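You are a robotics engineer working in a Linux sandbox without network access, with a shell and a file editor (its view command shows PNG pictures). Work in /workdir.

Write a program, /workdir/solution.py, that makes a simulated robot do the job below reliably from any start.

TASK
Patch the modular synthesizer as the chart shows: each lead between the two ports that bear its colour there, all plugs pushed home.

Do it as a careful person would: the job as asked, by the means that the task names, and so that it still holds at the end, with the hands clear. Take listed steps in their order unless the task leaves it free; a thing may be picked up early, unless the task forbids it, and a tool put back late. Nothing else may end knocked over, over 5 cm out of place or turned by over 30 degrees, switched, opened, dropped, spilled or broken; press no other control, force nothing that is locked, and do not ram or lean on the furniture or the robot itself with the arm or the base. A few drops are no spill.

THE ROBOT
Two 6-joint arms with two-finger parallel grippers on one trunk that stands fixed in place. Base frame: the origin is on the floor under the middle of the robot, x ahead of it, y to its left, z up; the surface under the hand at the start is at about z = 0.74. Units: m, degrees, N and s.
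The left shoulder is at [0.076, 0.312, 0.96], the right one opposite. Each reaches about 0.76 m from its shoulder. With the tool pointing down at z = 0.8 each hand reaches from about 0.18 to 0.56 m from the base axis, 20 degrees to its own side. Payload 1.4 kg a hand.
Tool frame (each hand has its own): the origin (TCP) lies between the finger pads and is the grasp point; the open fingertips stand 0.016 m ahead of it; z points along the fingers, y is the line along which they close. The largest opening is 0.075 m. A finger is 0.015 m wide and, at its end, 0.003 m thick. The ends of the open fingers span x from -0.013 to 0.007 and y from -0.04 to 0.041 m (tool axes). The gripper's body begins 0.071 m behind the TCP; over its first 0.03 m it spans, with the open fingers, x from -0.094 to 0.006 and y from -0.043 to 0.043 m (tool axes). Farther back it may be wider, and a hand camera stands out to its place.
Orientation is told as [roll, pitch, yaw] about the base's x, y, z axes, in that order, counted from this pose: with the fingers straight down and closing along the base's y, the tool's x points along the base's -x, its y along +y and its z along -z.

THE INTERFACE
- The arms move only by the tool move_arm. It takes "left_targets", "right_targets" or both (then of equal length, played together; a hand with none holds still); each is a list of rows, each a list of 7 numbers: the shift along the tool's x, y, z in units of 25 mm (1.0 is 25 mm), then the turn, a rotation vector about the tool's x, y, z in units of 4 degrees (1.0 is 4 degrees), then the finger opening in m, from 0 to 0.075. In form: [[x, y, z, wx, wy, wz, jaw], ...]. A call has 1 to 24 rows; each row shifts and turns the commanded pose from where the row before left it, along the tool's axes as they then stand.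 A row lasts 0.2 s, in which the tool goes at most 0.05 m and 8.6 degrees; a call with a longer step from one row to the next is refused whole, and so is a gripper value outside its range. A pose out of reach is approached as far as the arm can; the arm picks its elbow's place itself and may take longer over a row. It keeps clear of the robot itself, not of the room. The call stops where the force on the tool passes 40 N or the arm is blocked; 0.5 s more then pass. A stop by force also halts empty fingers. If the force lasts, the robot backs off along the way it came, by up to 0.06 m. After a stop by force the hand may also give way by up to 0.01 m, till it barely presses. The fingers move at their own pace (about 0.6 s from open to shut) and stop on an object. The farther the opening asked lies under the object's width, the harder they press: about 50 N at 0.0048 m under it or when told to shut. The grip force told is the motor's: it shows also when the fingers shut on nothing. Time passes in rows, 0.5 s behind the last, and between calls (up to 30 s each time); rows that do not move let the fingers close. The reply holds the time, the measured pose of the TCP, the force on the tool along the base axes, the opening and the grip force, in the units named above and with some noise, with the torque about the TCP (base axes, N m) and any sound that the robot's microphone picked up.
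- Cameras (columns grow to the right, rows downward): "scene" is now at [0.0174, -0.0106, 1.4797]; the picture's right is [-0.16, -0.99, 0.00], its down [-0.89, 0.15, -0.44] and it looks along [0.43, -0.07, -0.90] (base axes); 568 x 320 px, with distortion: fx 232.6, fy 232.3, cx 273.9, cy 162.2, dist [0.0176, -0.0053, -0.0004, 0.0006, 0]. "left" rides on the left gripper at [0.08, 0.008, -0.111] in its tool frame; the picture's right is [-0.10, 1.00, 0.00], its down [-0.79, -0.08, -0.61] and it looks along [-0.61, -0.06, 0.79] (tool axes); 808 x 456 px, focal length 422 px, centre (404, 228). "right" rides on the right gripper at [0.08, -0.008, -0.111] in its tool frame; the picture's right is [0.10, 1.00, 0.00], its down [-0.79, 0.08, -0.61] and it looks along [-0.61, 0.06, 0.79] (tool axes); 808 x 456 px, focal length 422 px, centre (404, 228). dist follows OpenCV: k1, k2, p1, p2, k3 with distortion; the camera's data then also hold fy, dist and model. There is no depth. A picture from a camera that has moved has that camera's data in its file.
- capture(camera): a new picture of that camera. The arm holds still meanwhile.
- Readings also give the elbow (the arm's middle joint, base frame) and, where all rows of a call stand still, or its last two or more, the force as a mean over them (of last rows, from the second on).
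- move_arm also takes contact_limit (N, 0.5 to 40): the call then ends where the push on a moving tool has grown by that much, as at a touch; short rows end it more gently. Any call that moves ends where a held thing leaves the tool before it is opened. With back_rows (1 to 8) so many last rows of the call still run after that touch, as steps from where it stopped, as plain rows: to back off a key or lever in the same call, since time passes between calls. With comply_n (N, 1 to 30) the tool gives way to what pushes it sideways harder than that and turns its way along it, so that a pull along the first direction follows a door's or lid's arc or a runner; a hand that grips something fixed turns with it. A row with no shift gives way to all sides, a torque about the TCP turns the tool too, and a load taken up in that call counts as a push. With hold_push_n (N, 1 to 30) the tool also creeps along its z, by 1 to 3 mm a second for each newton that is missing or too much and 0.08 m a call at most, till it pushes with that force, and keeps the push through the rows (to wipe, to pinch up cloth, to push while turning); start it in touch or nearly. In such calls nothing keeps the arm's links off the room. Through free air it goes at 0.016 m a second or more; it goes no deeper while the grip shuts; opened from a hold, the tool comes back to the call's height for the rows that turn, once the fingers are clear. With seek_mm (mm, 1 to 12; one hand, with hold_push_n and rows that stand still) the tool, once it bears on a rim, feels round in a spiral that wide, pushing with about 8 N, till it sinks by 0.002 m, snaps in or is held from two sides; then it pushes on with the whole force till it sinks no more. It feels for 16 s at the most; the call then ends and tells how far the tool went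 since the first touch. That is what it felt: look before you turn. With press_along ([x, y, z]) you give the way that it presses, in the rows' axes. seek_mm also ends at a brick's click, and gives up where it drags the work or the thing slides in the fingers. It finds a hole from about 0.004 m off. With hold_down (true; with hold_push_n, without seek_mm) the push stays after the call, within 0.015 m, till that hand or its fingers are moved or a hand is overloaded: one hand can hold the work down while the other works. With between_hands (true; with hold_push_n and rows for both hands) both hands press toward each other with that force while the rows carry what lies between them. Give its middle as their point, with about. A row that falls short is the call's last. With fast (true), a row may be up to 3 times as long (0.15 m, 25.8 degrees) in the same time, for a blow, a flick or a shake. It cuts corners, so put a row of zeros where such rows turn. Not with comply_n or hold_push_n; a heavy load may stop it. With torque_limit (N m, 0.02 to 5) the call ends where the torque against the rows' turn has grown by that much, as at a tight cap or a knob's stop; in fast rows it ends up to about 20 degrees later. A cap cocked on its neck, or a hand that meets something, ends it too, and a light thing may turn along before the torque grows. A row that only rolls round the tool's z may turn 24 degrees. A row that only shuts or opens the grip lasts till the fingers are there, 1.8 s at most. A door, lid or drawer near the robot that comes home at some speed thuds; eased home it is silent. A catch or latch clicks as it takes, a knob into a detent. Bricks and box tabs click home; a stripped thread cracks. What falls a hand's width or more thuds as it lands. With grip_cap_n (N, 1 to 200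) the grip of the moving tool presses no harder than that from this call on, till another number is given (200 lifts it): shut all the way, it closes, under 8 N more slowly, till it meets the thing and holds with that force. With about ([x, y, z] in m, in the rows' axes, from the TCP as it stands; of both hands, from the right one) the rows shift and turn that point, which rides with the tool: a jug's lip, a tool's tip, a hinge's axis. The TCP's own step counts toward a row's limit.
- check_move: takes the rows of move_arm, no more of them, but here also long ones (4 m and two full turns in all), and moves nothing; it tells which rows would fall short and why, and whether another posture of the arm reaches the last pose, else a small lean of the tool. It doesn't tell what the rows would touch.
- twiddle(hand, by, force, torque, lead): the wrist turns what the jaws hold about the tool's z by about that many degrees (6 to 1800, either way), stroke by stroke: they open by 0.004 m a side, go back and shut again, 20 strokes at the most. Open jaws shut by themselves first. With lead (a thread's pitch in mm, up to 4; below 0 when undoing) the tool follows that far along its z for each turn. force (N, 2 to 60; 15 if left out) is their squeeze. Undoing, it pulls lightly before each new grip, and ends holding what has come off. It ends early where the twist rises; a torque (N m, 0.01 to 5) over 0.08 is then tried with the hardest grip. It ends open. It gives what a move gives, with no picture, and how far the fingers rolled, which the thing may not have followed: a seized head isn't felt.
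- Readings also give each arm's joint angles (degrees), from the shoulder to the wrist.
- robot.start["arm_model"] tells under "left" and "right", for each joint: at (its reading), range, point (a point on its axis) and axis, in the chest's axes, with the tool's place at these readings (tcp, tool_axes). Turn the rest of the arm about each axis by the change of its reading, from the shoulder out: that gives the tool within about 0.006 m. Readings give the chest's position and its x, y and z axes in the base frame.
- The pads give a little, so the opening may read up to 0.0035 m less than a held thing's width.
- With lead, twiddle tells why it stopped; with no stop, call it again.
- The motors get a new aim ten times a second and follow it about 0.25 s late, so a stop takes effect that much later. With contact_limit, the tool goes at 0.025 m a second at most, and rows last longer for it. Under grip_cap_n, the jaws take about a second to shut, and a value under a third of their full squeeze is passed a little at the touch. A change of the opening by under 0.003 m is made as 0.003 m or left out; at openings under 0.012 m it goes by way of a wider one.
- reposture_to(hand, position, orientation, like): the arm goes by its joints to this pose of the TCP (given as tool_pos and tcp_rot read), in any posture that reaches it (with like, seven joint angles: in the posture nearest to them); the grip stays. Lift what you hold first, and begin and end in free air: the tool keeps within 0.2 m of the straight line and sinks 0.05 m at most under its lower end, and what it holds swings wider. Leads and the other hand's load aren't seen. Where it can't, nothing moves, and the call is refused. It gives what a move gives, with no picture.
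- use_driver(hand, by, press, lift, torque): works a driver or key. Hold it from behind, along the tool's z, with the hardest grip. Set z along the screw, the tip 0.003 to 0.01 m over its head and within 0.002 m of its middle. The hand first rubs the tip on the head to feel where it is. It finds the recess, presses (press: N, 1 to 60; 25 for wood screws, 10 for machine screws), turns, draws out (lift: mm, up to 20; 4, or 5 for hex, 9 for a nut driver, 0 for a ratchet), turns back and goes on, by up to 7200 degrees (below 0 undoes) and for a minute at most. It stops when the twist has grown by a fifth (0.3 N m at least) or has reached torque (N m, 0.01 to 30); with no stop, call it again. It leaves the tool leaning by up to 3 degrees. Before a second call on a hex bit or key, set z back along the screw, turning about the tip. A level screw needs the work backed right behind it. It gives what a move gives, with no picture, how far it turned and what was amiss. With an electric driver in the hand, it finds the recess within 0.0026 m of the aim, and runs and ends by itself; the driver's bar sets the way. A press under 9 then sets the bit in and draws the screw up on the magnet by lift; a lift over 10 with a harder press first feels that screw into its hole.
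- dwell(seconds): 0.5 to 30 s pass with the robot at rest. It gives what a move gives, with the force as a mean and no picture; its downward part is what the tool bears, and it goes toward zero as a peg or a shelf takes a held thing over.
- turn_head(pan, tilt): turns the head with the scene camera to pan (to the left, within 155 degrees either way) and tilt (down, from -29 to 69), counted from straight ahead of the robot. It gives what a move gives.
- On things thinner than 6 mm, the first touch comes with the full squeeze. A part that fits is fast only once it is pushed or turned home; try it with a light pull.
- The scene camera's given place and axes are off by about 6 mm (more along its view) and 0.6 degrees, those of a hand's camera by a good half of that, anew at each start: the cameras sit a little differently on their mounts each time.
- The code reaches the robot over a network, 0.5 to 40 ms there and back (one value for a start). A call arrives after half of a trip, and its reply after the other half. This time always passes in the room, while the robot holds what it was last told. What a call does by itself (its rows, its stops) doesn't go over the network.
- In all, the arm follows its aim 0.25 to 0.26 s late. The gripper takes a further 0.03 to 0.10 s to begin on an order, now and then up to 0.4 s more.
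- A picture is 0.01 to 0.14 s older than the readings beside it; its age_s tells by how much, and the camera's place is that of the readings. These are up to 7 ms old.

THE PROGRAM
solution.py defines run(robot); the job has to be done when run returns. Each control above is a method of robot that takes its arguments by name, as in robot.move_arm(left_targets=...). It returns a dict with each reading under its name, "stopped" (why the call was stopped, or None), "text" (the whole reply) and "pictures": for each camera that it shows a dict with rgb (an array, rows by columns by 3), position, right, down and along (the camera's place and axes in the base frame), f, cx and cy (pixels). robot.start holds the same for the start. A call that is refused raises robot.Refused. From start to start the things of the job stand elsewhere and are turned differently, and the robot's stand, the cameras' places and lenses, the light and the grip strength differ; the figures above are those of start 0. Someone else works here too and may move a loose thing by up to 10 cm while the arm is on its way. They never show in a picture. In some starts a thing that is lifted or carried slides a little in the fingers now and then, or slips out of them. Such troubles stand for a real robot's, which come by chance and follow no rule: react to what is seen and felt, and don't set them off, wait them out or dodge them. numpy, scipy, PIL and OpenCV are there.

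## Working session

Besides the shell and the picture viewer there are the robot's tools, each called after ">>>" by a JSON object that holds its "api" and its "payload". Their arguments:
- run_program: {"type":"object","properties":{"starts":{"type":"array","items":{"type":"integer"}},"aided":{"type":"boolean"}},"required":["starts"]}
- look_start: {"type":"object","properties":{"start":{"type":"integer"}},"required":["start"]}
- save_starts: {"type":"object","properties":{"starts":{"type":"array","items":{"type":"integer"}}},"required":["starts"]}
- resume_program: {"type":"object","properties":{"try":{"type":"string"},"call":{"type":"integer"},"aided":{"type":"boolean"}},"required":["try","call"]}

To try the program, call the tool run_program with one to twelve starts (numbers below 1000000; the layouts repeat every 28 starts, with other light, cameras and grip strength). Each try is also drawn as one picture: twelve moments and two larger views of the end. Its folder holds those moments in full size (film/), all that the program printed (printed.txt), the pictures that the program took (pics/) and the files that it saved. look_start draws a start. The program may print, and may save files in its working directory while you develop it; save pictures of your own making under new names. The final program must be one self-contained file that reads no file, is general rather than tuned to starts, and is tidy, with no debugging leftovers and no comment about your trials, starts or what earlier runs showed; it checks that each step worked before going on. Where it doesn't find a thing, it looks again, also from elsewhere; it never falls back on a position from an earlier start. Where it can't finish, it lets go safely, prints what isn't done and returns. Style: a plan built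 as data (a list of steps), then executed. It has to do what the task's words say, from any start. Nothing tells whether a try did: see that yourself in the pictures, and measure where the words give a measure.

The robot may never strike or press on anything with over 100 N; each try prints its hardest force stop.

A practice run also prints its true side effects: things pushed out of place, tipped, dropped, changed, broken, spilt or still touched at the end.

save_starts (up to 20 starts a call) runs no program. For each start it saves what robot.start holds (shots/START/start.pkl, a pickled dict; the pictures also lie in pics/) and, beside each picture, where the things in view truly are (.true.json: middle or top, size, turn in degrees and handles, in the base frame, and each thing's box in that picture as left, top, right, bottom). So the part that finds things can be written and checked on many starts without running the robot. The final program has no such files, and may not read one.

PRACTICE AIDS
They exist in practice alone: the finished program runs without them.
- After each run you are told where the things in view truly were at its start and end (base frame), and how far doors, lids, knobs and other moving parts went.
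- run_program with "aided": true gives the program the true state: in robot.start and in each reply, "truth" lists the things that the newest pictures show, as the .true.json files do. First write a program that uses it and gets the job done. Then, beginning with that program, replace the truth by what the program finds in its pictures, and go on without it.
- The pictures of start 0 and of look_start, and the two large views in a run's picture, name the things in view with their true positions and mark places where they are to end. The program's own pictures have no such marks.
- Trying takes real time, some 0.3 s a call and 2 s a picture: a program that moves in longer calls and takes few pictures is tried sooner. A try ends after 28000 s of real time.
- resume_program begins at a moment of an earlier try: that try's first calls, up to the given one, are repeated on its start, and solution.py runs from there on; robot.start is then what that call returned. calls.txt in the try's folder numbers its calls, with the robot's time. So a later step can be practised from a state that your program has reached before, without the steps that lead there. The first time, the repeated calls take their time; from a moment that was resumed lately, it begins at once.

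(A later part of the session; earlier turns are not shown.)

```bash
cd /workdir && cat src/f_rig.py && cat dev.py mk.sh ed.py sum.sh x2.py
```

```text
# ---------------------------------------------------------------- moving and looking

OPEN = 0.075
SWING_ROWS = 5      # one swing of a hanging lead; a move that starts and ends over as many rows leaves it calm
# Balls (x, y, z, radius) that cover a hand behind its fingertips, in its tool frame.
HAND_BALLS = np.array([(-0.008, 0, -0.018, 0.020), (-0.022, 0, -0.048, 0.034), (-0.044, 0, -0.088, 0.056),
                       (-0.044, 0, -0.135, 0.045), (-0.055, 0, -0.185, 0.050), (0.086, 0, -0.120, 0.032),
                       (0.030, 0, -0.135, 0.022)])
BALL_RADII = np.r_[HAND_BALLS[:, 3], [0.048] * 9]
BASE_PLATE = np.array([(-0.3, -0.5, 0.78), (0.155, 0.5, 0.86)])
HEAD_POST = np.array([(-0.1, -0.04, 0.78), (0.06, 0.04, 1.5)])
CASE = np.array([(-0.030, -0.165, -0.048), (0.109, 0.165, 0.0)])
PATCH_FIELD = np.array([(-0.006, -0.143, 0.0), (0.082, 0.143, 0.036)])


class Trouble(Exception):
    """A step did not work."""


def heard(reply, sound):
    return any(line.startswith('heard') and sound in line for line in reply['text'].splitlines())


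def lifted(pose, height):
    return frame(p=UP * height) @ pose


def compass(degrees):
    return np.array([np.cos(np.radians(degrees)), np.sin(np.radians(degrees)), 0])


def box_distance(box, points):
    beyond = np.maximum(box[0] - points, points - box[1])
    return np.linalg.norm(np.maximum(beyond, 0), axis=-1) + np.minimum(beyond.max(-1), 0)


def balls(tool, pivots, axes):
    """The centres of the balls that cover a hand and its arm."""
    motor = pivots[4] + 0.012 * axes[4] * np.sign(axes[4] @ (pivots[4] - pivots[5]))
    return np.vstack([apply(tool, HAND_BALLS[:, :3]), motor, np.linspace(pivots[3], pivots[2], 5),
                      np.linspace(pivots[2], pivots[1], 4)[1:]])


class Hand:
    """One arm, moved and read in true poses."""

    def __init__(self, rig, name):
        self.rig, self.name = rig, name
        self.side = 1 if name == 'left' else -1
        self.link = Linkage(rig.robot.start, name)
        self.commanded = self.told
        self.jaw = min(self.width, OPEN)
        self.held = None            # the plug in the fingers, in the tool frame
        self.cast = np.array([0.03, 0.08], np.float32)
        self.calibrated = False

    @property
    def other(self):
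        return self.rig.hands[self.name == 'left']

    @property
    def told(self):
        return tool_pose(self.rig.reply, self.name)

    @property
    def q(self):
        rounded = np.radians(self.rig.reply[self.name + '_joint angles'])[self.link.used]
        q = self.link.solve(self.told, rounded)
        return rounded if q is None else q

    @property
    def pose(self):
        return self.link.true_pose(self.q)

    @property
    def width(self):
        return self.rig.reply[self.name + '_gripper_width']

    def angles(self, pose, spare=1.0):
        """The joint angles for a pose, or None if they come within spare degrees of a limit."""
        q = self.link.angles_for(pose, self.q)
        return q if self.link.slack(q) >= spare else None

    def in_reach(self, pose, about=np.zeros(3)):
        """The pose, tipped forward about a point of the tool frame as far as the arm needs to get there."""
        for tilt in np.radians(np.arange(0, 33, 4)):
            tipped = pose @ frame(turn((0, -tilt, 0)), about) @ frame(p=-about)
            if self.angles(tipped, 6.0) is not None:
                return tipped
        return pose

    def rows(self, poses):
        """The rows of move_arm that lead the commanded pose through these poses, as they are read."""
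        steps = [inverse(a) @ b for a, b in zip([self.commanded] + poses, poses)]
        return [[float(v) for v in (*step[:3, 3] / 0.025, *np.degrees(rotvec(step[:3, :3])) / 4, self.jaw)]
                for step in steps]

    def send(self, rows, **options):
        return self.rig.call('move_arm', **{self.name + '_targets': rows}, **options)

    def resync(self):
        self.commanded = self.told

    def go(self, *poses, **options):
        return self.rig.move({self: poses}, **options)

    def shift(self, by, step=0.01, **options):
        """Shifts the commanded pose in a straight line. Tells whether it got there without a stop."""
        n = int(np.linalg.norm(by) / step) + 1
        return self.rig.play({self: [frame(p=np.asarray(by) * (k + 1) / n) @ self.commanded for k in range(n)]}, **options)

    def settle(self, pose, tries=3):
        """Goes to a pose near by and works the rest of the error out against the joints' friction."""
        if np.any(np.greater(gap(pose, self.pose), (0.015, 2.0))):
            self.go(pose, step=0.015)
        for _ in range(tries):
            now, commanded = self.pose, self.commanded
            LOG('   settle', np.round((pose - now)[:3, 3] * 1000, 1), round(gap(pose, now)[1], 1))
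            if np.all(np.less(gap(pose, now), (0.001, 0.7))):
                break
            axes = pose[:3, :3] @ now[:3, :3].T @ commanded[:3, :3]
            self.rig.play({self: [frame(axes, (commanded + pose - now)[:3, 3])]})

    def grip(self, jaw, **options):
        self.jaw = jaw
        self.send([[0, 0, 0, 0, 0, 0, jaw]], **options)

    def look(self):
        view = self.rig.picture(self.name)
        view.pose, view.cast = self.pose @ self.link.camera_in_tool(), self.cast
        return view

    def aimed_at(self, point, distance, bearing, dip):
        """The tool pose whose camera sees the point, from a bearing and down by dip (degrees), clear of the fingers."""
        axes, aim = tool_axes(0, dip - 64, bearing), self.link.camera[:3, 3] + distance * np.array([-0.44, 0, 0.90])
        return self.in_reach(frame(axes, point - axes @ aim), aim)


class Rig:
    """The robot, with what it has learnt about itself and about the room."""

    def __init__(self, robot):
        self.robot, self.reply = robot, robot.start
        self.hands = [Hand(self, name) for name in HANDS]
        self.calibration = Calibration({hand.name: hand.link for hand in self.hands})
        self.panel = Panel()
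        self.chart = chart_pose(0.50, 0.0, 0.0)
        self.moved = True
        self.pops = 0       # heard and not accounted for; a plug pops as it leaves its port

    def call(self, control, **arguments):
        try:
            self.reply = getattr(self.robot, control)(**arguments)
        except self.robot.Refused as refusal:
            raise Trouble(f'a call was refused: {refusal}')
        self.pops += heard(self.reply, 'pop')
        self.moved = control != 'dwell'
        return self.reply

    def picture(self, camera):
        """A picture taken at rest."""
        if self.moved:
            self.call('dwell', seconds=0.5)
        return View(self.robot.capture(camera=camera)['pictures'][camera])

    def clearance(self, angles, alone=False):
        """The least room (m) round the arms that have these joint angles; an arm left out stays where it is."""
        true, told = {}, {}
        for hand in self.hands:
            link, q = hand.link, angles[hand] if hand in angles else hand.q
            true[hand], told[hand] = balls(*link.chain(q + link.offsets, link.seat())), balls(*link.chain(q))
        rooms = [(np.linalg.norm(a[:, None] - b[None], axis=2) - BALL_RADII[:, None] - BALL_RADII).min()
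                 for a, b in (true.values(), told.values()) if not alone]
        for hand in angles:
            centres = true[hand]
            distances = [centres[:, 2] - TABLE_Z, box_distance(CARD, apply(inverse(self.chart), centres)) - 0.01]
            distances += [box_distance(box, c) for box in (BASE_PLATE, HEAD_POST) for c in (centres, told[hand])]
            if self.calibration.rough:
                local = apply(inverse(self.calibration.panel()), centres)
                distances += [box_distance(CASE, local), box_distance(PATCH_FIELD, local) + (np.arange(len(local)) < 2)]
            margins = np.min(distances, 0) - BALL_RADII
            rooms.append(margins[:-2].min())
        return min(rooms)

    def choose(self, options, room=0.008, spare=6.0, alone=False, index=False):
        """The first of the options {hand: pose} that is in reach and clear, else the clearest."""
        best = (-0.004, None)
        for k, option in enumerate(options):
            angles = {hand: hand.angles(pose, spare) for hand, pose in option.items()}
            if all(q is not None for q in angles.values()):
                clearance = self.clearance(angles, alone)
                if clearance > best[0]:
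                    best = (clearance, k if index else option)
                if clearance >= room:
                    break
        if best[1] is None:
            raise Trouble('no pose in reach is clear')
        return best[1]

    def play(self, paths, **options):
        """Leads the commanded poses along paths {hand: poses}. Tells whether they got through without a stop."""
        for first in range(0, max(map(len, paths.values())), 24):
            parts = {hand: poses[first:first + 24] for hand, poses in paths.items()}
            reply = self.call('move_arm', **{hand.name + '_targets': hand.rows(part) for hand, part in parts.items()},
                              **options)
            for hand, part in parts.items():
                hand.commanded = hand.told if reply['stopped'] else part[-1]
            if reply['stopped']:
                self.check_holds()
                return False
        self.check_holds()
        return True

    def squeeze(self, hands, newtons):
        self.call('move_arm', **{hand.name + '_targets': [[0.0] * 7] for hand in hands}, grip_cap_n=newtons)

    def check_holds(self):
        lost = [hand for hand in self.hands if hand.held is not None and hand.width < 0.006]
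        for hand in lost:
            hand.held = None
        if lost:
            raise Trouble('a plug has slipped out')

    def joint_paths(self, goals):
        """Closely spaced joint angles {hand: angles} from the commanded poses through goals {hand: poses}."""
        paths = {}
        for hand, poses in goals.items():
            start = hand.link.solve(hand.commanded, hand.q)
            stops = [hand.q if start is None else start]
            stops += [hand.angles(pose) for pose in (*map(hand.in_reach, poses[:-1]), poses[-1])]
            if any(q is None for q in stops):
                return None
            paths[hand] = np.vstack([stops[:1]] + [np.linspace(a, b, 13)[1:] for a, b in zip(stops, stops[1:])])
        return paths

    def move(self, goals, step=0.035, spin=7.5, ease=False, **options):
        """Moves the hands through goals {hand: poses}, by their joints. Only a call with options may stop early."""
        paths = self.joint_paths(goals)
        if paths is None:
            raise Trouble('a pose is out of reach')
        tools = [[hand.link.chain(q)[0] for q in path] for hand, path in paths.items()]
        costs = np.max([[np.max(np.divide(gap(a, b), (step, spin))) for a, b in zip(t, t[1:])] for t in tools], 0)
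        along = np.r_[0, np.cumsum(costs + 1e-9)]
        paces = np.ones(int(along[-1]) + 1)
        if ease:
            paces = np.convolve(paces, np.ones(SWING_ROWS))
        marks = np.minimum(np.cumsum(paces) / paces.sum(), 1) * along[-1]
        done = self.play({hand: [hand.link.chain(q)[0] for q in interp1d(along, path, axis=0)(marks)]
                          for hand, path in paths.items()}, **options)
        if options:
            return done
        misses = np.array([gap(hand.commanded, hand.told) for hand in goals])
        LOG('   arrived', np.round(misses * [1000, 1], 1).tolist())
        for hand, (distance, angle) in zip(goals, misses):
            if distance > 0.007 or angle > 2.5:
                hand.resync()
        if not done or (misses > (0.025, 10)).any():
            raise Trouble('a move was stopped or fell short')
        return True

    def travel(self, goals, **pace):
        """Moves the hands to goals {hand: pose} by the lowest way that is clear."""
        best, starts = (-np.inf, None), {hand: hand.pose for hand in goals}
        rest = {hand: hand.q for hand in self.hands if hand not in goals}
        for up, down in ((0, 0), (0.06, 0), (0, 0.06), (0.06, 0.06), (0.12, 0.06), (0.06, 0.12), (0.12, 0.12), (0.2, 0.2)):
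            route = {hand: [lifted(starts[hand], up)] * bool(up) + [lifted(goal, down)] * bool(down) + [goal]
                     for hand, goal in goals.items()}
            paths = self.joint_paths(route)
            if paths is None:
                continue
            rooms = [self.clearance({**rest, **dict(zip(paths, qs))}) for qs in list(zip(*paths.values()))[::2]]
            room = min(rooms) - min(rooms[0], rooms[-1], 0.02)
            best = max(best, (room, route), key=lambda item: item[0])
            if room > -0.002:
                break
        LOG('   travel', round(best[0], 3), best[1] and [len(r) for r in best[1].values()])
        if best[0] < -0.03:
            raise Trouble('there is no clear way')
        self.move(best[1], **pace)

    def sight_panel(self, hand, view, guess=None):
        """Finds the panel in a hand's picture and learns from it. Gives the panel's pose as that hand has to take
        it, and sets the picture's pose by the panel; or gives None."""
        expected = inverse(view.pose) @ (self.calibration.panel() if guess is None else guess)
        found = self.panel.locate(view, expected, hand.calibrated and guess is None)
        if found is None:
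            LOG('   panel', hand.name, 'not found')
            return None
        in_camera, places = found
        if not self.panel.learnt:
            self.panel.learn(view, in_camera)
        seen = hand.pose @ hand.link.camera_in_tool() @ in_camera
        shift = apply(seen - self.calibration.panel(), places)
        if hand.calibrated and np.linalg.norm(shift[:, :2], axis=1).mean() > 0.005 + abs(shift[:, 2].mean()):
            LOG('   PANEL MOVED', np.round(seen[:3, 3], 4))
            self.calibration.place_panel(seen)
        self.calibration.add(hand.name, hand.q, in_camera, places)
        self.calibration.fit()
        view.pose = self.calibration.panel() @ inverse(in_camera)
        LOG('   panel', hand.name, len(places), np.round(gap(view.pose @ inverse(hand.link.camera_in_tool()), hand.pose) * np.array([1000, 1]), 1))
        return hand.pose @ hand.link.camera_in_tool() @ in_camera

    def sight_with_both(self, views):
        """sight_panel for pictures {hand: view}, of which one at least has to show the panel."""
        panels = {hand: self.sight_panel(hand, view) for hand, view in views.items()}
        if all(panel is None for panel in panels.values()):
            panels = {hand: self.sight_panel(hand, view, find_panel_roughly(view)[1]) for hand, view in views.items()}
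        if all(panel is None for panel in panels.values()):
            raise Trouble('the panel is not to be seen')
        return {hand: self.calibration.panel() if panel is None else panel for hand, panel in panels.items()}
import pickle, time, os
_log = None
def LOG(*a):
    global _log
    if _log is None: _log = open('log.txt', 'w')
    print(*a, file=_log, flush=True)
class Counted:
    def __init__(self, robot, n=0): self._r = robot; self.n = n; self.start = robot.start; self.Refused = robot.Refused; self.truth = None; self.synth = None
    def __getattr__(self, k):
        f = getattr(self._r, k)
        def g(**kw):
            r = f(**kw); self.n += 1
            if k == 'capture':
                self.truth = (self.truth or [])[-40:] + list(r.get('truth') or [])
                self.synth = ([getattr(self, 'synth')] + [t for t in self.truth if 'synth' in t['name']])[-1]
                LOG(f'#{self.n} capture', kw['camera'], [l for l in r['text'].split('\n') if 'heard' in l] or '')
            elif 'time' in r:
                hs = [h for h in HANDS if h + '_targets' in kw]
                extra = [l[:150] for l in r['text'].split('\n') if not l.startswith(('left_', 'right_', 'left joints', 'right joints', 'chest', 'head', 'time', 'stopped', 'stops so far'))]
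                LOG(f'#{self.n} {k} t={r["time"]}', {a: b for a, b in kw.items() if 'targets' not in a and a != 'press_along'} or '',
                    *[f"{h[0].upper()} {len(kw[h + '_targets'])} {r[h + '_tool_pos']} F{r[h + '_ft_force']} w{r[h + '_gripper_width']}/{r[h + '_gripper_force']}" for h in hs], (r['stopped'] or '')[:110], extra or '')
            return r
        return g
def KEEP(rig, view, tag, *plugs):
    """saves a view with its pose and plugs for later study"""
    name = f'v{rig.robot.n:04d}_{tag}'
    while os.path.exists(name + '.pkl'): name += '+'
    ok, png = cv2.imencode('.jpg', view.rgb[..., ::-1], [1, 97])
    pickle.dump(dict(jpg=png, pose=view.pose, f=view.f, c=view.c, dist=view.dist, cast=view.cast, plugs=plugs,
                     truth=[(t['name'], np.array(t['centre']) - gauge(rig), t.get('tilt')) for t in (rig.robot.truth or [])[-30:] if 'plug' in t['name']],
                     tools=[(h.pose, h.width) for h in rig.hands], cams=[h.link.camera_in_tool() for h in rig.hands],
                     panel=rig.calibration.panel() if rig.calibration.rough else None), open(name + '.pkl', 'wb'))
def CHECKPOINT(job, name):
    if os.path.exists(f'ck_{job.rig.robot.n}_{name}.pkl'): return
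    rig = job.rig; robot = rig.robot; rig.robot = None; sheet = rig.panel.sheet; rig.panel.sheet = None; reply = rig.reply
    rig.reply = {k: v for k, v in reply.items() if k != 'pictures'}
    import io
    class P(pickle.Pickler):
        def reducer_override(self, o):
            if isinstance(o, type) and globals().get(o.__name__) is o: return str, ('CLS' + o.__name__,)
            return NotImplemented
    def flat(o): return {k: v for k, v in o.__dict__.items()}
    st = dict(n=robot.n, start={k: v for k, v in robot.start.items()}, reply=rig.reply, chart=rig.chart,
              hands=[({k: v for k, v in flat(h).items() if k not in ('rig', 'link')}, flat(h.link)) for h in rig.hands],
              cal={k: v for k, v in flat(rig.calibration).items() if k != 'linkages'}, panel={k: v for k, v in flat(rig.panel).items() if k != 'sheet'},
              job={k: ({c: h.name for c, h in v.items()} if k == 'nearest' else v) for k, v in flat(job).items() if k not in ('rig', 'hands', 'troubles')})
    st['start'] = dict(st['start'], pictures={k: dict(p, rgb=p['rgb'][:8, :8]) for k, p in st['start']['pictures'].items()})
    pickle.dump(st, open(f'ck_{robot.n}_{name}.pkl', 'wb')); LOG('CHECKPOINT', name, robot.n)
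    rig.robot, rig.panel.sheet, rig.reply = robot, sheet, reply
def restore(robot, path):
    st = pickle.load(open(path, 'rb'))
    r = Counted(robot, st['n']); r.start = st['start']; job = Job(r); rig = job.rig; rig.reply = st['reply']; rig.chart = st['chart']
    for h, (d, l) in zip(rig.hands, st['hands']): h.__dict__.update(d); h.link.__dict__.update(l)
    rig.calibration.__dict__.update(st['cal']); rig.panel.__dict__.update(st['panel']); job.__dict__.update(st['job'])
    for h in rig.hands: h.calibrated = True
    job.nearest = {c: rig.hands[HANDS.index(n)] for c, n in job.nearest.items()}
    return job
def draw_plug(view, plug, im=None, col=(255, 0, 255), S=1):
    im = view.rgb.copy() if im is None else im
    for uv in outlines(view, (plug[0][None], plug[1][None]))[0][0]:
        if np.all(np.abs(uv) < 5000): cv2.circle(im, tuple(np.round((uv + .5) * S - .5).astype(int).tolist()), 1, col, -1)
    return im
def gauge(rig):
    t = getattr(rig.robot, 'synth', None)
    return np.zeros(3) if t is None else (np.array(t['centre']) - apply(rig.calibration.panel(), (0.0395, 0, 0))) * (1, 1, 0)
def true_plug(rig, colour, c, within):
    ts = [t for t in rig.robot.truth or [] if t['name'].startswith(colour + ' plug') and np.linalg.norm(np.array(t['centre']) - gauge(rig) - c) < within]
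    return (np.array(ts[-1]['centre']) - gauge(rig), ts[-1].get('tilt')) if ts else None
def TRUTH(rig, colour, hand):
    plug = carried(hand.pose, hand.held)
    return f"tilt {np.degrees(np.arccos(-plug[1][2])):.1f} " + TRUE(rig, colour, plug)
def TRUE(rig, colour, plug):
    t = true_plug(rig, colour, middle(plug), 0.04)
    return '' if not t else f"true d {np.round((t[0] - middle(plug)) * 1000, 1)} tilt {t[1]}"
def DEV_FIX(rig, colour, plug, around):
    t = true_plug(rig, colour, around, 0.12)
    if t and np.linalg.norm(t[0] - middle(plug)) > 0.008:
        LOG('   DEV_FIX used'); return t[0] - UP * 0.011, -UP
    return plug
def DEV_TROUBLE(job):
    job.troubles = getattr(job, 'troubles', 0) + 1
    CHECKPOINT(job, 'trouble')
    if job.troubles >= MAX_TROUBLES: raise SystemExit
MAX_TROUBLES = 12
#!/bin/bash
cat src/*.py dev.py "$@" > solution.py
class E:
    def __init__(s,p): s.p='/workdir/'+p; s.s=open(s.p).read()
    def rep(s,a,b):
        assert s.s.count(a)==1,(s.s.count(a),a); s.s=s.s.replace(a,b); return s
    def cut(s,a,b,new):
        i=s.s.index(a); j=s.s.index(b,i) if b else len(s.s); s.s=s.s[:i]+new+s.s[j:]; return s
    def save(s): open(s.p,'w').write(s.s)
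#!/bin/bash
for d in runs/$1*; do n=$(grep -c "^CHECKPOINT seated" $d/log.txt); c=$(awk '/^=======/{col=$2} /^   cord/{printf "cord:%s:%s ", col, $2} /^TROUBLE/{printf "[%s: %s] ", col, substr($0,9,40)} /PANEL MOVED/{printf "MOVED "} /out of reach, appr/{printf "reach "} /heard: pop/{printf "pop "}' $d/log.txt); f=$(grep "^faults" $d/log.txt | sed 's/np.float..//g' | cut -c1-90 | tr '\n' ' '); echo "$(basename $d) seats=$n taken=$(grep -c '^CHECKPOINT taken' $d/log.txt) wall=$(grep -c '^CHECKPOINT wall' $d/log.txt) nose=$(grep -c 'nose.*False' $d/log.txt) $c $f $(cat $d/printed.txt | head -3)"; done

def run(robot):
    job = restore(robot, '/workdir/runs/044_start31017/ck_473_over.pkl'); rig = job.rig; L, R = job.hands
    rig.moved = True; rig.pops = 0
    def probe(by):
        rows = L.rows([frame(p=np.array(by) * (k + 1) / 20) @ L.commanded for k in range(20)])
        r = robot.check_move(left_targets=rows)
        LOG('probe', by, r['text'][:330].replace('\n', ' '))
    for by in ((0, 0, -0.08), (0, -0.08, 0), (-0.08, 0, 0), (-0.04, -0.04, -0.06), (0.04, 0, -0.08), (0, 0.04, -0.08), (0, 0.1, -0.08)):
        try: probe(by)
        except Exception as e: LOG('ERR', repr(e))
    port = (1, 5)
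    def brush(hand, spot, way, far):
        for along, height in ((-0.008, 0.008), (-0.008, 0.0015), (0.003, 0.0015), (far, 0.0012), (far - 0.004, 0.008)):
            miss = spot + along * way + height * UP - tip_of(carried(hand.pose, hand.held))
            hand.settle(frame(p=miss) @ hand.pose, 2)
    way0 = None
    for sign, far in ((1, 0.013), (-1, 0.015), (-1, 0.028), (1, 0.025), (0, 0)):
        view, spot, heading = job.hover('blue', L, port, HEADINGS)
        aside = cord_across(view, {'yellow'}, apply(job.panel, PORTS[port]))
        LOG('ASIDE', aside)
        way0 = aside if way0 is None else way0
        if sign: brush(L, spot, way0 * sign, far)
```

```bash
cd /workdir && sed -n 275,335p src/g_job.py; cat src/d_plug.py
```

```text
        unseen = []
        for hand in hands:
            for view in views.values():
                mask_fingers(view, [(tools[h], h.width) for h in self.hands], middle(carried(tools[hand], hand.held)))
            for widths in (spread, (0.007, 0.004, 22)):
                score, hold = fit_hold(list(views.values()), colour, tools[hand], hand.held, widths)
                if min(score + 0.1, plug_score(views[hand], colour, carried(tools[hand], hold))) > 0.48:
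                    break
            if score > 0.33:
                hand.held = hold
            else:
                unseen.append(hand)
            LOG('   hold', hand.name, round(score, 2) if widths is spread else str(round(score, 2)) + '1', np.round(hold[0] * 1000, 1), round(slant_of(hold), 1), np.round(np.array(grip_of(hold)) * 1000, 1), TRUTH(self.rig, colour, hand))
            for view in views.values(): KEEP(self.rig, view, f'{tag}_{colour}_{hand.name}', carried(tools[hand], hold))
        return views, panels, unseen

    def wall_pose(self, hand, slant, depth, panel):
        """The tool pose that has the pin's tip so deep in the case's back wall, with the plug turned to this slant."""
        axes = panel[:3, :3] @ tool_axes(0, -17, -8 * hand.side)
        spot = (CASE[1, 0] + PIN_RADIUS - depth, 0.09 * hand.side - np.clip(self.panel[1, 3] / 2, -0.05, 0.05), -0.012)
        tip = tip_of(swivelled(hand.held, slant))
        return hand.in_reach(frame(axes, apply(panel, spot) - axes @ tip), tip)

    def swivel(self, turning, panels):
        """Presses the pins against the case's back wall, lightly held, till the plugs lie nearly along the fingers."""
        rig = self.rig

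        def pose(hand, done, depth, height=0.0):
            if hand not in turning:
                done, depth = 0, -0.012
            slant = slant_of(hand.held) * (1 - done) + SEAT_SLANT * done
            return lifted(self.wall_pose(hand, slant, depth, panels[hand]), height)

        rig.move({h: [pose(h, 0, -0.012, 0.11), pose(h, 0, -0.008, 0.02), pose(h, 0, -0.008)] for h in self.hands})
        CHECKPOINT(self, 'wall')
        rig.squeeze(turning, 3)
        rig.move({hand: [pose(hand, done, depth) for done, depth in ((0, 0.002), (0.25, 0.007), (1, 0.008))]
                  for hand in turning}, step=0.003, contact_limit=25)
        outward = self.panel[:3, 0]
        for _ in range(3):
            short = {hand: (hand.pose - pose(hand, 1, 0))[:3, 3] @ outward for hand in turning}
            LOG('   short', np.round(np.array(list(short.values())) * 1000, 1))
            if max(short.values()) < 0.0015:
                break
            rig.play({hand: [frame(p=-outward * np.clip(by, 0, 0.005)) @ hand.commanded] for hand, by in short.items()})
        rig.squeeze(turning, 200)
        for hand in turning:
            hand.held = swivelled(hand.held, SEAT_SLANT)
        facing = self.facing()
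        rig.move({h: [pose(h, 0, -0.01), pose(h, 0, -0.01, 0.12), facing[h]] for h in self.hands})

    def ready_both(self, colour):
        """Gets both held plugs fit for the ports. Tells whether they are; if not, a badly held one now hangs free."""
        upper = max(self.hands, key=lambda hand: hand.pose[2, 3])
        if upper.pose[2, 3] > 1.12:
            self.rig.move({hand: [self.passing(upper)[hand], self.facing(0.19)[hand]] for hand in self.hands})
        self.rig.move({hand: [lifted(hand.pose, max(0.0, pose[2, 3] - hand.pose[2, 3])), pose]
                       for hand, pose in self.facing().items()})
        for attempt in range(3):
            _, panels, unseen = self.measure(colour, self.hands, (0.003, 0.003, 9), 'before' if attempt == 0 else 'after')
            for hand in self.hands:


# ---------------------------------------------------------------- plugs in pictures
# A plug is a pair (nose, way): the middle of the barrel's front face and the unit vector toward the pin's tip.
# A pair of arrays of them is a batch of guesses.

PIN, BARREL, RADIUS, PIN_RADIUS = 0.0138, 0.0252, 0.0053, 0.00175

# Hues are (log red/green, log green/blue) beside neutral grey, in full light and in shade.
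LEAD_HUES = {'red': ((0.75, 0.02), (1.40, 0.30)), 'orange': ((0.47, 0.62), (0.70, 1.40)),
             'yellow': ((0.13, 0.88), (0.28, 1.50)), 'green': ((-0.45, 0.44), (-0.65, 0.85)),
             'blue': ((-0.29, -0.35), (-0.60, -0.50)), 'purple': ((0.27, -0.46), (0.50, -0.50)),
             'white': ((-0.01, 0.01), (0.09, 0.16))}
OTHER_HUES = {'wood': ((0.21, 0.38), (0.31, 0.56)), 'cheek': ((0.33, 0.20), (0.42, 0.26)),
              'oscillator': ((0.10, 0.47), (0.13, 0.62)), 'filter': ((-0.11, -0.05), (-0.14, -0.04)),
              'envelope': ((-0.07, 0.17), (-0.09, 0.26)), 'amplifier': ((0.16, 0.10), (0.24, 0.16)),
              'cloth': ((-0.50, 0.05), (-0.80, 0.10))}


def middle(plug):
    return plug[0] - plug[1] * BARREL / 2


def tip_of(plug):
    return plug[0] + plug[1] * PIN


def carried(T, plug):
    return apply(T, plug[0]), plug[1] @ T[:3, :3].T


def hues(rgb):
    logs = np.log(np.asarray(rgb, np.float32) + 4)
    return logs[..., :2] - logs[..., 1:]


def likeness(view, colour):
    """How much each pixel looks like a lead of this colour, from 0 to 1."""
    if colour not in view.maps:
        rgb = cv2.GaussianBlur(view.rgb.astype(np.float32), (0, 0), 0.7)
        hue = hues(rgb) - view.cast

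        def distance(ends):
            lit, span = np.float32(ends[0]), np.float32(np.subtract(*ends[::-1]))
            a, b = hue[..., 0] - lit[0], hue[..., 1] - lit[1]
            share = np.clip((a * span[0] + b * span[1]) / (span @ span), 0, 1)
            return cv2.magnitude(a - share * span[0], b - share * span[1])

        others = {**LEAD_HUES, **OTHER_HUES}
        near = distance(others.pop(colour))
        rival = np.min([distance(ends) for ends in others.values()], 0)
        like = np.clip(0.5 + 1.5 * (rival - near) / (rival + near + 0.06), 0, 1)
        view.maps[colour] = like * np.clip((rgb.max(2) - 20) / 20, 0, 1)
    return view.maps[colour]


def edge_field(view):
    """For each pixel, how clear an edge is there, as a vector at twice the angle of its normal."""
    if 'edges' not in view.maps:
        rgb = cv2.GaussianBlur(view.rgb.astype(np.float32), (0, 0), 0.7)
        gx, gy = (cv2.Scharr(rgb, -1, *order) / 32 for order in ((1, 0), (0, 1)))
        xx, yy, xy = (gx * gx).mean(2), (gy * gy).mean(2), (gx * gy).mean(2)
        size = np.sqrt(xx + yy) + 1e-3
        usual = 1.2 * cv2.GaussianBlur(size, (0, 0), 3) + 0.025 * (cv2.GaussianBlur(view.gray, (0, 0), 4) + 30) + size / 2
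        view.maps['edges'] = np.dstack([xx - yy, 2 * xy]) / (size * usual)[..., None]
    return view.maps['edges']


def colour_cast(view, panel):
    """The camera's colour cast, from the tints of the panel's modules."""
    offs = []
    for k, name in ((2, 'filter'), (3, 'envelope'), (4, 'amplifier')):
        spots = [(x, (4 - 2 * k) * PORT_PITCH + y, 0)
                 for x in (0.011, 0.014, 0.05, 0.054) for y in (-0.025, -0.004, 0.004, 0.025)]
        offs.append(np.median(hues(sample(view.rgb, view.project(apply(panel, spots)))), 0) - OTHER_HUES[name][0])
    return np.median(offs, 0).astype(np.float32)


def outline_table():
    """Points round a plug's outline: places, tangents, weights, and whether they border its coloured body. The axes
    are: along the plug, across the line of sight, to the rim's foremost point, to its nearest, and forward as seen."""
    along, across, foremost, nearest, forward = np.eye(5)
    rows = []

    def arc(centre, radius, toward, angles, weight, on_body):
        for a in np.radians(np.r_[angles, np.negative(angles)]):
            rows.append((centre * along + radius * (np.sin(a) * across + np.cos(a) * toward),
                         np.cos(a) * across - np.sin(a) * toward, weight, on_body))

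    for side in (1, -1):
        rows += [(-s * along + side * RADIUS * across, -side * along, 0.7, 1) for s in np.arange(0.002, BARREL, 0.0032)]
        rows += [(-(BARREL + s) * along + side * (0.0042 - 0.12 * s) * across, -side * along - 0.12 * across, 0.7, 1)
                 for s in (0.003, 0.006, 0.009)]
        rows += [(s * along + side * PIN_RADIUS * across, -side * along, 0.9, 0) for s in (0.0055, 0.0075, 0.0095, 0.0115)]
    arc(0, RADIUS, foremost, (27, 38, 50), 1.3, 1)
    arc(-BARREL, RADIUS, foremost, (122,), 1.5, 1)
    arc(-BARREL, RADIUS, nearest, (12, 35), 1.0, 0)
    arc(PIN - PIN_RADIUS, PIN_RADIUS, forward, (15, 50), 1.2, 0)
    return (np.float32(column) for column in zip(*rows))


PLACES, TANGENTS, WEIGHTS, ON_BODY = outline_table()


def outlines(view, guesses):
    """The outlines of guessed plugs in a hand's picture: pixels, outward normals, and pixels per metre."""
    nose, way = (np.float32(part) for part in carried(inverse(view.pose), guesses))
    sight = unit(nose)
    facing = (way * sight).sum(1, keepdims=True)
    nearest = unit(facing * way - sight)
    axes = np.stack([way, unit(np.cross(way, sight)), np.where(facing < 0, -nearest, nearest), nearest,
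                     unit(way - facing * sight)], 1)
    points, tangents = nose[:, None] + PLACES @ axes, TANGENTS @ axes
    depths = np.maximum(points[..., 2:], 0.02)
    xy = points[..., :2] / depths
    normals = unit((tangents[..., :2] - xy * tangents[..., 2:])[..., ::-1] * np.float32([-1, 1]))
    return xy * np.float32(view.f) + np.float32(view.c), normals, np.float32(view.f[0]) / depths


def agreement(view, colour, guesses):
    """How the picture bears out guessed plugs: the sums of (edges, their weights, colour, its weights)."""
    uv, normals, scale = outlines(view, guesses)
    free = sample(view.free, uv) * WEIGHTS
    field, like = sample(edge_field(view), uv), likeness(view, colour)
    nx, ny = normals[..., 0], normals[..., 1]
    edges = field[..., 0] * (nx * nx - ny * ny) + field[..., 1] * 2 * nx * ny
    tint = sample(like, uv - normals * (scale * 0.0008 + 2.5)) - 0.6 * sample(like, uv + normals * (scale * 0.0008 + 1))
    return np.array([(edges * free).sum(1), free.sum(1), (tint * free) @ ON_BODY, free @ ON_BODY])


def plug_scores(views, colour, guesses):
    """How well guessed plugs agree with the pictures, up to about 1."""
    edges, edge_weights, tint, tint_weights = sum(agreement(view, colour, guesses) for view in views)
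    return 0.65 * edges / (edge_weights + 4) + 0.45 * tint / (tint_weights + 4)


def plug_score(view, colour, plug):
    return plug_scores([view], colour, (plug[0][None], plug[1][None]))[0]


def scatter(plug, shifts, tilts, count, seed=0):
    """Guesses round a plug, the first being the plug itself. The rows of shifts and tilts are standard deviations."""
    draws = np.random.default_rng(seed).normal(size=(2, count, 3))
    draws[:, 0] = 0
    ways = unit(plug[1] + draws[1] @ tilts)
    return middle(plug) + draws[0] @ shifts + ways * BARREL / 2, ways


def pick(guesses, k):
    return guesses[0][k], guesses[1][k]


def climb(merit, plug, shifts, tilts, rounds=7, count=150):
    """Improves a plug by ever closer guesses round it: (merit, plug)."""
    for k in range(rounds):
        guesses = scatter(plug, shifts * 0.72 ** k, tilts * 0.72 ** k, count, k)
        merits = merit(guesses)
        plug = pick(guesses, merits.argmax())
    return merits.max(), plug


def front_runners(merits, guesses, count, apart):
    """The best guesses whose ends lie apart from each other."""
    ends, merits = np.c_[tip_of(guesses), guesses[0] - guesses[1] * BARREL], merits.copy()
    for _ in range(count):
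        k = merits.argmax()
        yield pick(guesses, k)
        merits[np.linalg.norm(ends - ends[k], axis=1) < apart] = -np.inf


def best_of(results):
    return max(results, key=lambda result: result[0])


def sight_axes(view, plug):
    """Unit vectors across the plug as the camera sees it, along it, and away from the camera."""
    away = unit(middle(plug) - view.pose[:3, 3])
    across = unit(np.cross(plug[1], away))
    return np.array([across, np.cross(away, across), away])


def spot_plugs(view, colour, level):
    """Likely plugs of a colour, taken to lie at about the height level(point): a list of (score, plug), best first."""
    if colour == 'white':
        pale = view.rgb.min(2)
        view.maps[colour] = likeness(view, colour) * np.float32(np.clip(4 * pale.astype(float) / (cv2.medianBlur(pale, 121) + 5.0) - 4.3, 0, 1))
    thickness = cv2.distanceTransform(np.uint8(likeness(view, colour) > 0.5), cv2.DIST_L2, 5)
    headings, shifts = np.mgrid[0:2 * np.pi:np.pi / 36, 0.004:0.0221:0.0015].reshape(2, -1)
    ways = np.c_[np.cos(headings), np.sin(headings), 0 * headings]
    found = []
    for _ in range(40):
        _, depth, _, uv = cv2.minMaxLoc(thickness)
        if depth < 2.5:
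            break
        cv2.circle(thickness, uv, int(max(depth * 1.5, 3)), 0, -1)
        point = view.on_level(uv, level(view.on_level(uv, PANEL_Z)))
        distance = apply(inverse(view.pose), point)[2]
        if distance < 0.05 or not 0.5 < depth * distance / (view.f[0] * RADIUS) < 1.7:
            continue

        def merit(guesses):
            off_level = ((middle(guesses)[:, 2] - point[2]) / 0.004) ** 2 + (guesses[1][:, 2] / 0.1) ** 2
            return plug_scores([view], colour, guesses) - 0.01 * off_level

        guesses = point + shifts[:, None] * ways, ways
        merits = merit(guesses)
        if merits.max() > 0.28:
            plug = pick(guesses, merits.argmax())
            found.append(climb(merit, plug, sight_axes(view, plug) * [[0.0006], [0.0012], [0.002]], np.diag([0.05, 0.05, 0.02])))
    distinct = []
    for score, plug in sorted(found, key=lambda item: -item[0]):
        if all(np.linalg.norm(middle(plug) - middle(other)) > 0.016 for _, other in distinct):
            distinct.append((score, plug))
    return distinct


def find_hanging(view, colour, expected, spread, lean):
    """The best hanging plug within about a spread (m) and a lean of an expected one: (score, plug). Its size tells
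    how far off it is."""
    centre, across = middle(expected), sight_axes(view, (expected[0], -UP))[0]
    way = unit(across * (across @ expected[1]) + UP * expected[1][2])

    def merit(guesses):
        doubts = np.c_[(middle(guesses) - centre) / spread, (guesses[1] - way) / lean]
        return plug_scores([view], colour, guesses) - 0.02 * np.linalg.norm(doubts, axis=1)

    start = centre + way * BARREL / 2, way
    axes = sight_axes(view, start)
    guesses = scatter(start, axes * spread * [[1.2], [0.7], [0.7]], axes * [[lean], [0], [0]], int(1e6 * spread))
    results = []
    for plug in front_runners(merit(guesses), guesses, 8, 0.005):
        axes = sight_axes(view, plug)
        results.append(climb(merit, plug, axes * [[0.001], [0.0015], [0.008]], axes * [[0.05], [0], [0.1]], 9))
    return best_of(results)


def find_standing(view, colour, spot):
    """The best plug that stands in the port at a spot: (score, how far it is from home)."""
    heights = np.arange(-0.001, 0.0105, 0.0005)
    scores = plug_scores([view], colour, (spot + np.outer(heights, UP), np.tile(-UP, (len(heights), 1))))
    scores -= 12 * np.abs(heights)
    return scores.max(), heights[scores.argmax()]


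def cord_across(view, colours, spot):
    """The way in which to brush a cord of these colours off the port at a spot; None if none lies there."""
    offsets = Sheet(-0.009, 0.009, -0.009, 0.009, 0.0005).points.reshape(-1, 3)
    offsets = offsets[np.linalg.norm(offsets, axis=1) < 0.009]
    uv = view.project(spot + offsets + UP * 0.002)
    covered = [offsets[sample(likeness(view, colour) * view.free, uv) > 0.7, :2] for colour in colours]
    cord = max(covered, key=len, default=[])
    if len(cord) > 30: LOG('   cord', len(cord))
    if len(cord) < 80:
        return None
    across = np.linalg.eigh(np.cov(cord.T))[1][:, 0]
    return np.r_[across * np.copysign(1, across @ cord.mean(0)), 0]


def mask_fingers(view, hands, point):
    """Notes where the hands (tool pose, opening) hide from the camera what lies as far off as the point."""
    grid = np.stack(np.meshgrid(*(np.arange(0, n, 2) for n in view.size)), -1) + 0.5
    near = np.linalg.norm(grid - view.project(point), axis=2) < 130
    eye = view.pose[:3, 3]
    points = eye + view.rays(grid[near]) * apply(inverse(view.pose), point)[2]
    hidden = np.zeros(near.shape, bool)
    for tool, opening in hands:
        start, local = apply(inverse(tool), eye), apply(inverse(tool), points)
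        x, y, z = np.float32(local[:, None] + np.linspace(0, 0.9, 40)[:, None] ** 2 * (start - local)[:, None]).T
        back, out = 0.017 - z, np.abs(y) - opening / 2
        finger = (back > 0) & (back < 0.09) & (x < 0.008) & (x > -0.008 - 0.55 * back) & (out > -0.001)
        body = (back > 0.08) & (back < 0.2) & (x < 0.012) & (x > -0.095) & (out < 0.045)
        hidden[near] |= (finger & (out < 0.005 + 0.33 * back) | body).any(0)
    view.free = view.frame_mask() * cv2.resize(np.float32(~hidden), tuple(view.size))


# ---------------------------------------------------------------- plugs in the fingers
# A hold is a plug in the tool frame. Its slant is the angle from the fingers' direction toward the hand's camera.

PAD = np.array([-0.004, 0.0, 0.012])        # the middle of the pads' contact with a plug that was picked off a surface
DEEP_PAD = np.array([-0.004, 0.0, 0.011])  # the same for a plug that was taken in the air


def hold_at(slant, ahead=0.015, pad=PAD):
    way = np.array([np.sin(np.radians(slant)), 0, np.cos(np.radians(slant))])
    return pad + way * ahead, way


def slant_of(hold):
    return np.degrees(np.arctan2(hold[1][0], hold[1][2]))


def grip_of(hold):
    """How far the nose stands ahead of the pads' middle, and how far the plug's axis passes outside of it."""
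    offset = hold[0] - PAD
    return offset @ hold[1], offset @ (-hold[1][2], 0, hold[1][0])


def firmly_held(hold, slants, leeway=0.0):
    ahead, outside = grip_of(hold)
    return (slants[0] <= slant_of(hold) <= slants[1]
            and abs(ahead - 0.0165) < 0.0065 + leeway and abs(outside + 0.001) < 0.0075 + leeway)


def swivelled(hold, slant):
    """The hold after the plug has turned between the pads to this slant."""
    ahead = grip_of(hold)[0]
    return hold_at(slant, ahead, hold[0] - hold[1] * ahead)


def fit_hold(views, colour, tool, hold, spread):
    """The hold that the views show, within spreads (m along the plug, m across it, degrees) of an expected one: (score, hold)."""
    axes = np.array([hold[1], (0, 1, 0), np.cross(hold[1], (0, 1, 0))])
    slides, swings = np.array([spread[0], 0.0007, spread[1]]), np.array([1, 0.015, np.radians(spread[2])])

    def merit(holds):
        doubts = np.c_[(middle(holds) - middle(hold) * (1, 0, 1)) @ axes.T / slides,
                       (holds[1] - hold[1] * (1, 0, 1)) @ axes.T / swings]
        return plug_scores(views, colour, carried(tool, holds)) - 0.03 * np.linalg.norm(doubts, axis=1)

    guesses = scatter(hold, axes * (slides * (1.3, 0.4, 1.3))[:, None], axes * (swings * (0, 0, 1.3))[:, None], 6000)
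    return best_of(climb(merit, start, np.diag([0.0007, 0.0004, 0.0007]), np.diag([0.04, 0.01, 0.04]))
                   for start in front_runners(merit(guesses), guesses, 5, 0.003))


def gripping(plug, hold, heading):
    """The tool pose that has the plug in this hold, with the fingers pointing as nearly along heading as can be."""
    def axes(way, toward):
        side = unit(np.cross(way, toward))
        return np.c_[way, side, np.cross(way, side)]

    R = axes(plug[1], heading) @ axes(hold[1], (-hold[1][2], 0, hold[1][0])).T
    return frame(R, plug[0] - R @ hold[0])


def picking(plug, hold):
    """The tool pose that picks up a lying plug in this hold."""
    return gripping((plug[0], unit(plug[1] * (1, 1, 0))), hold, -UP * np.sign(hold[1][0]))
```

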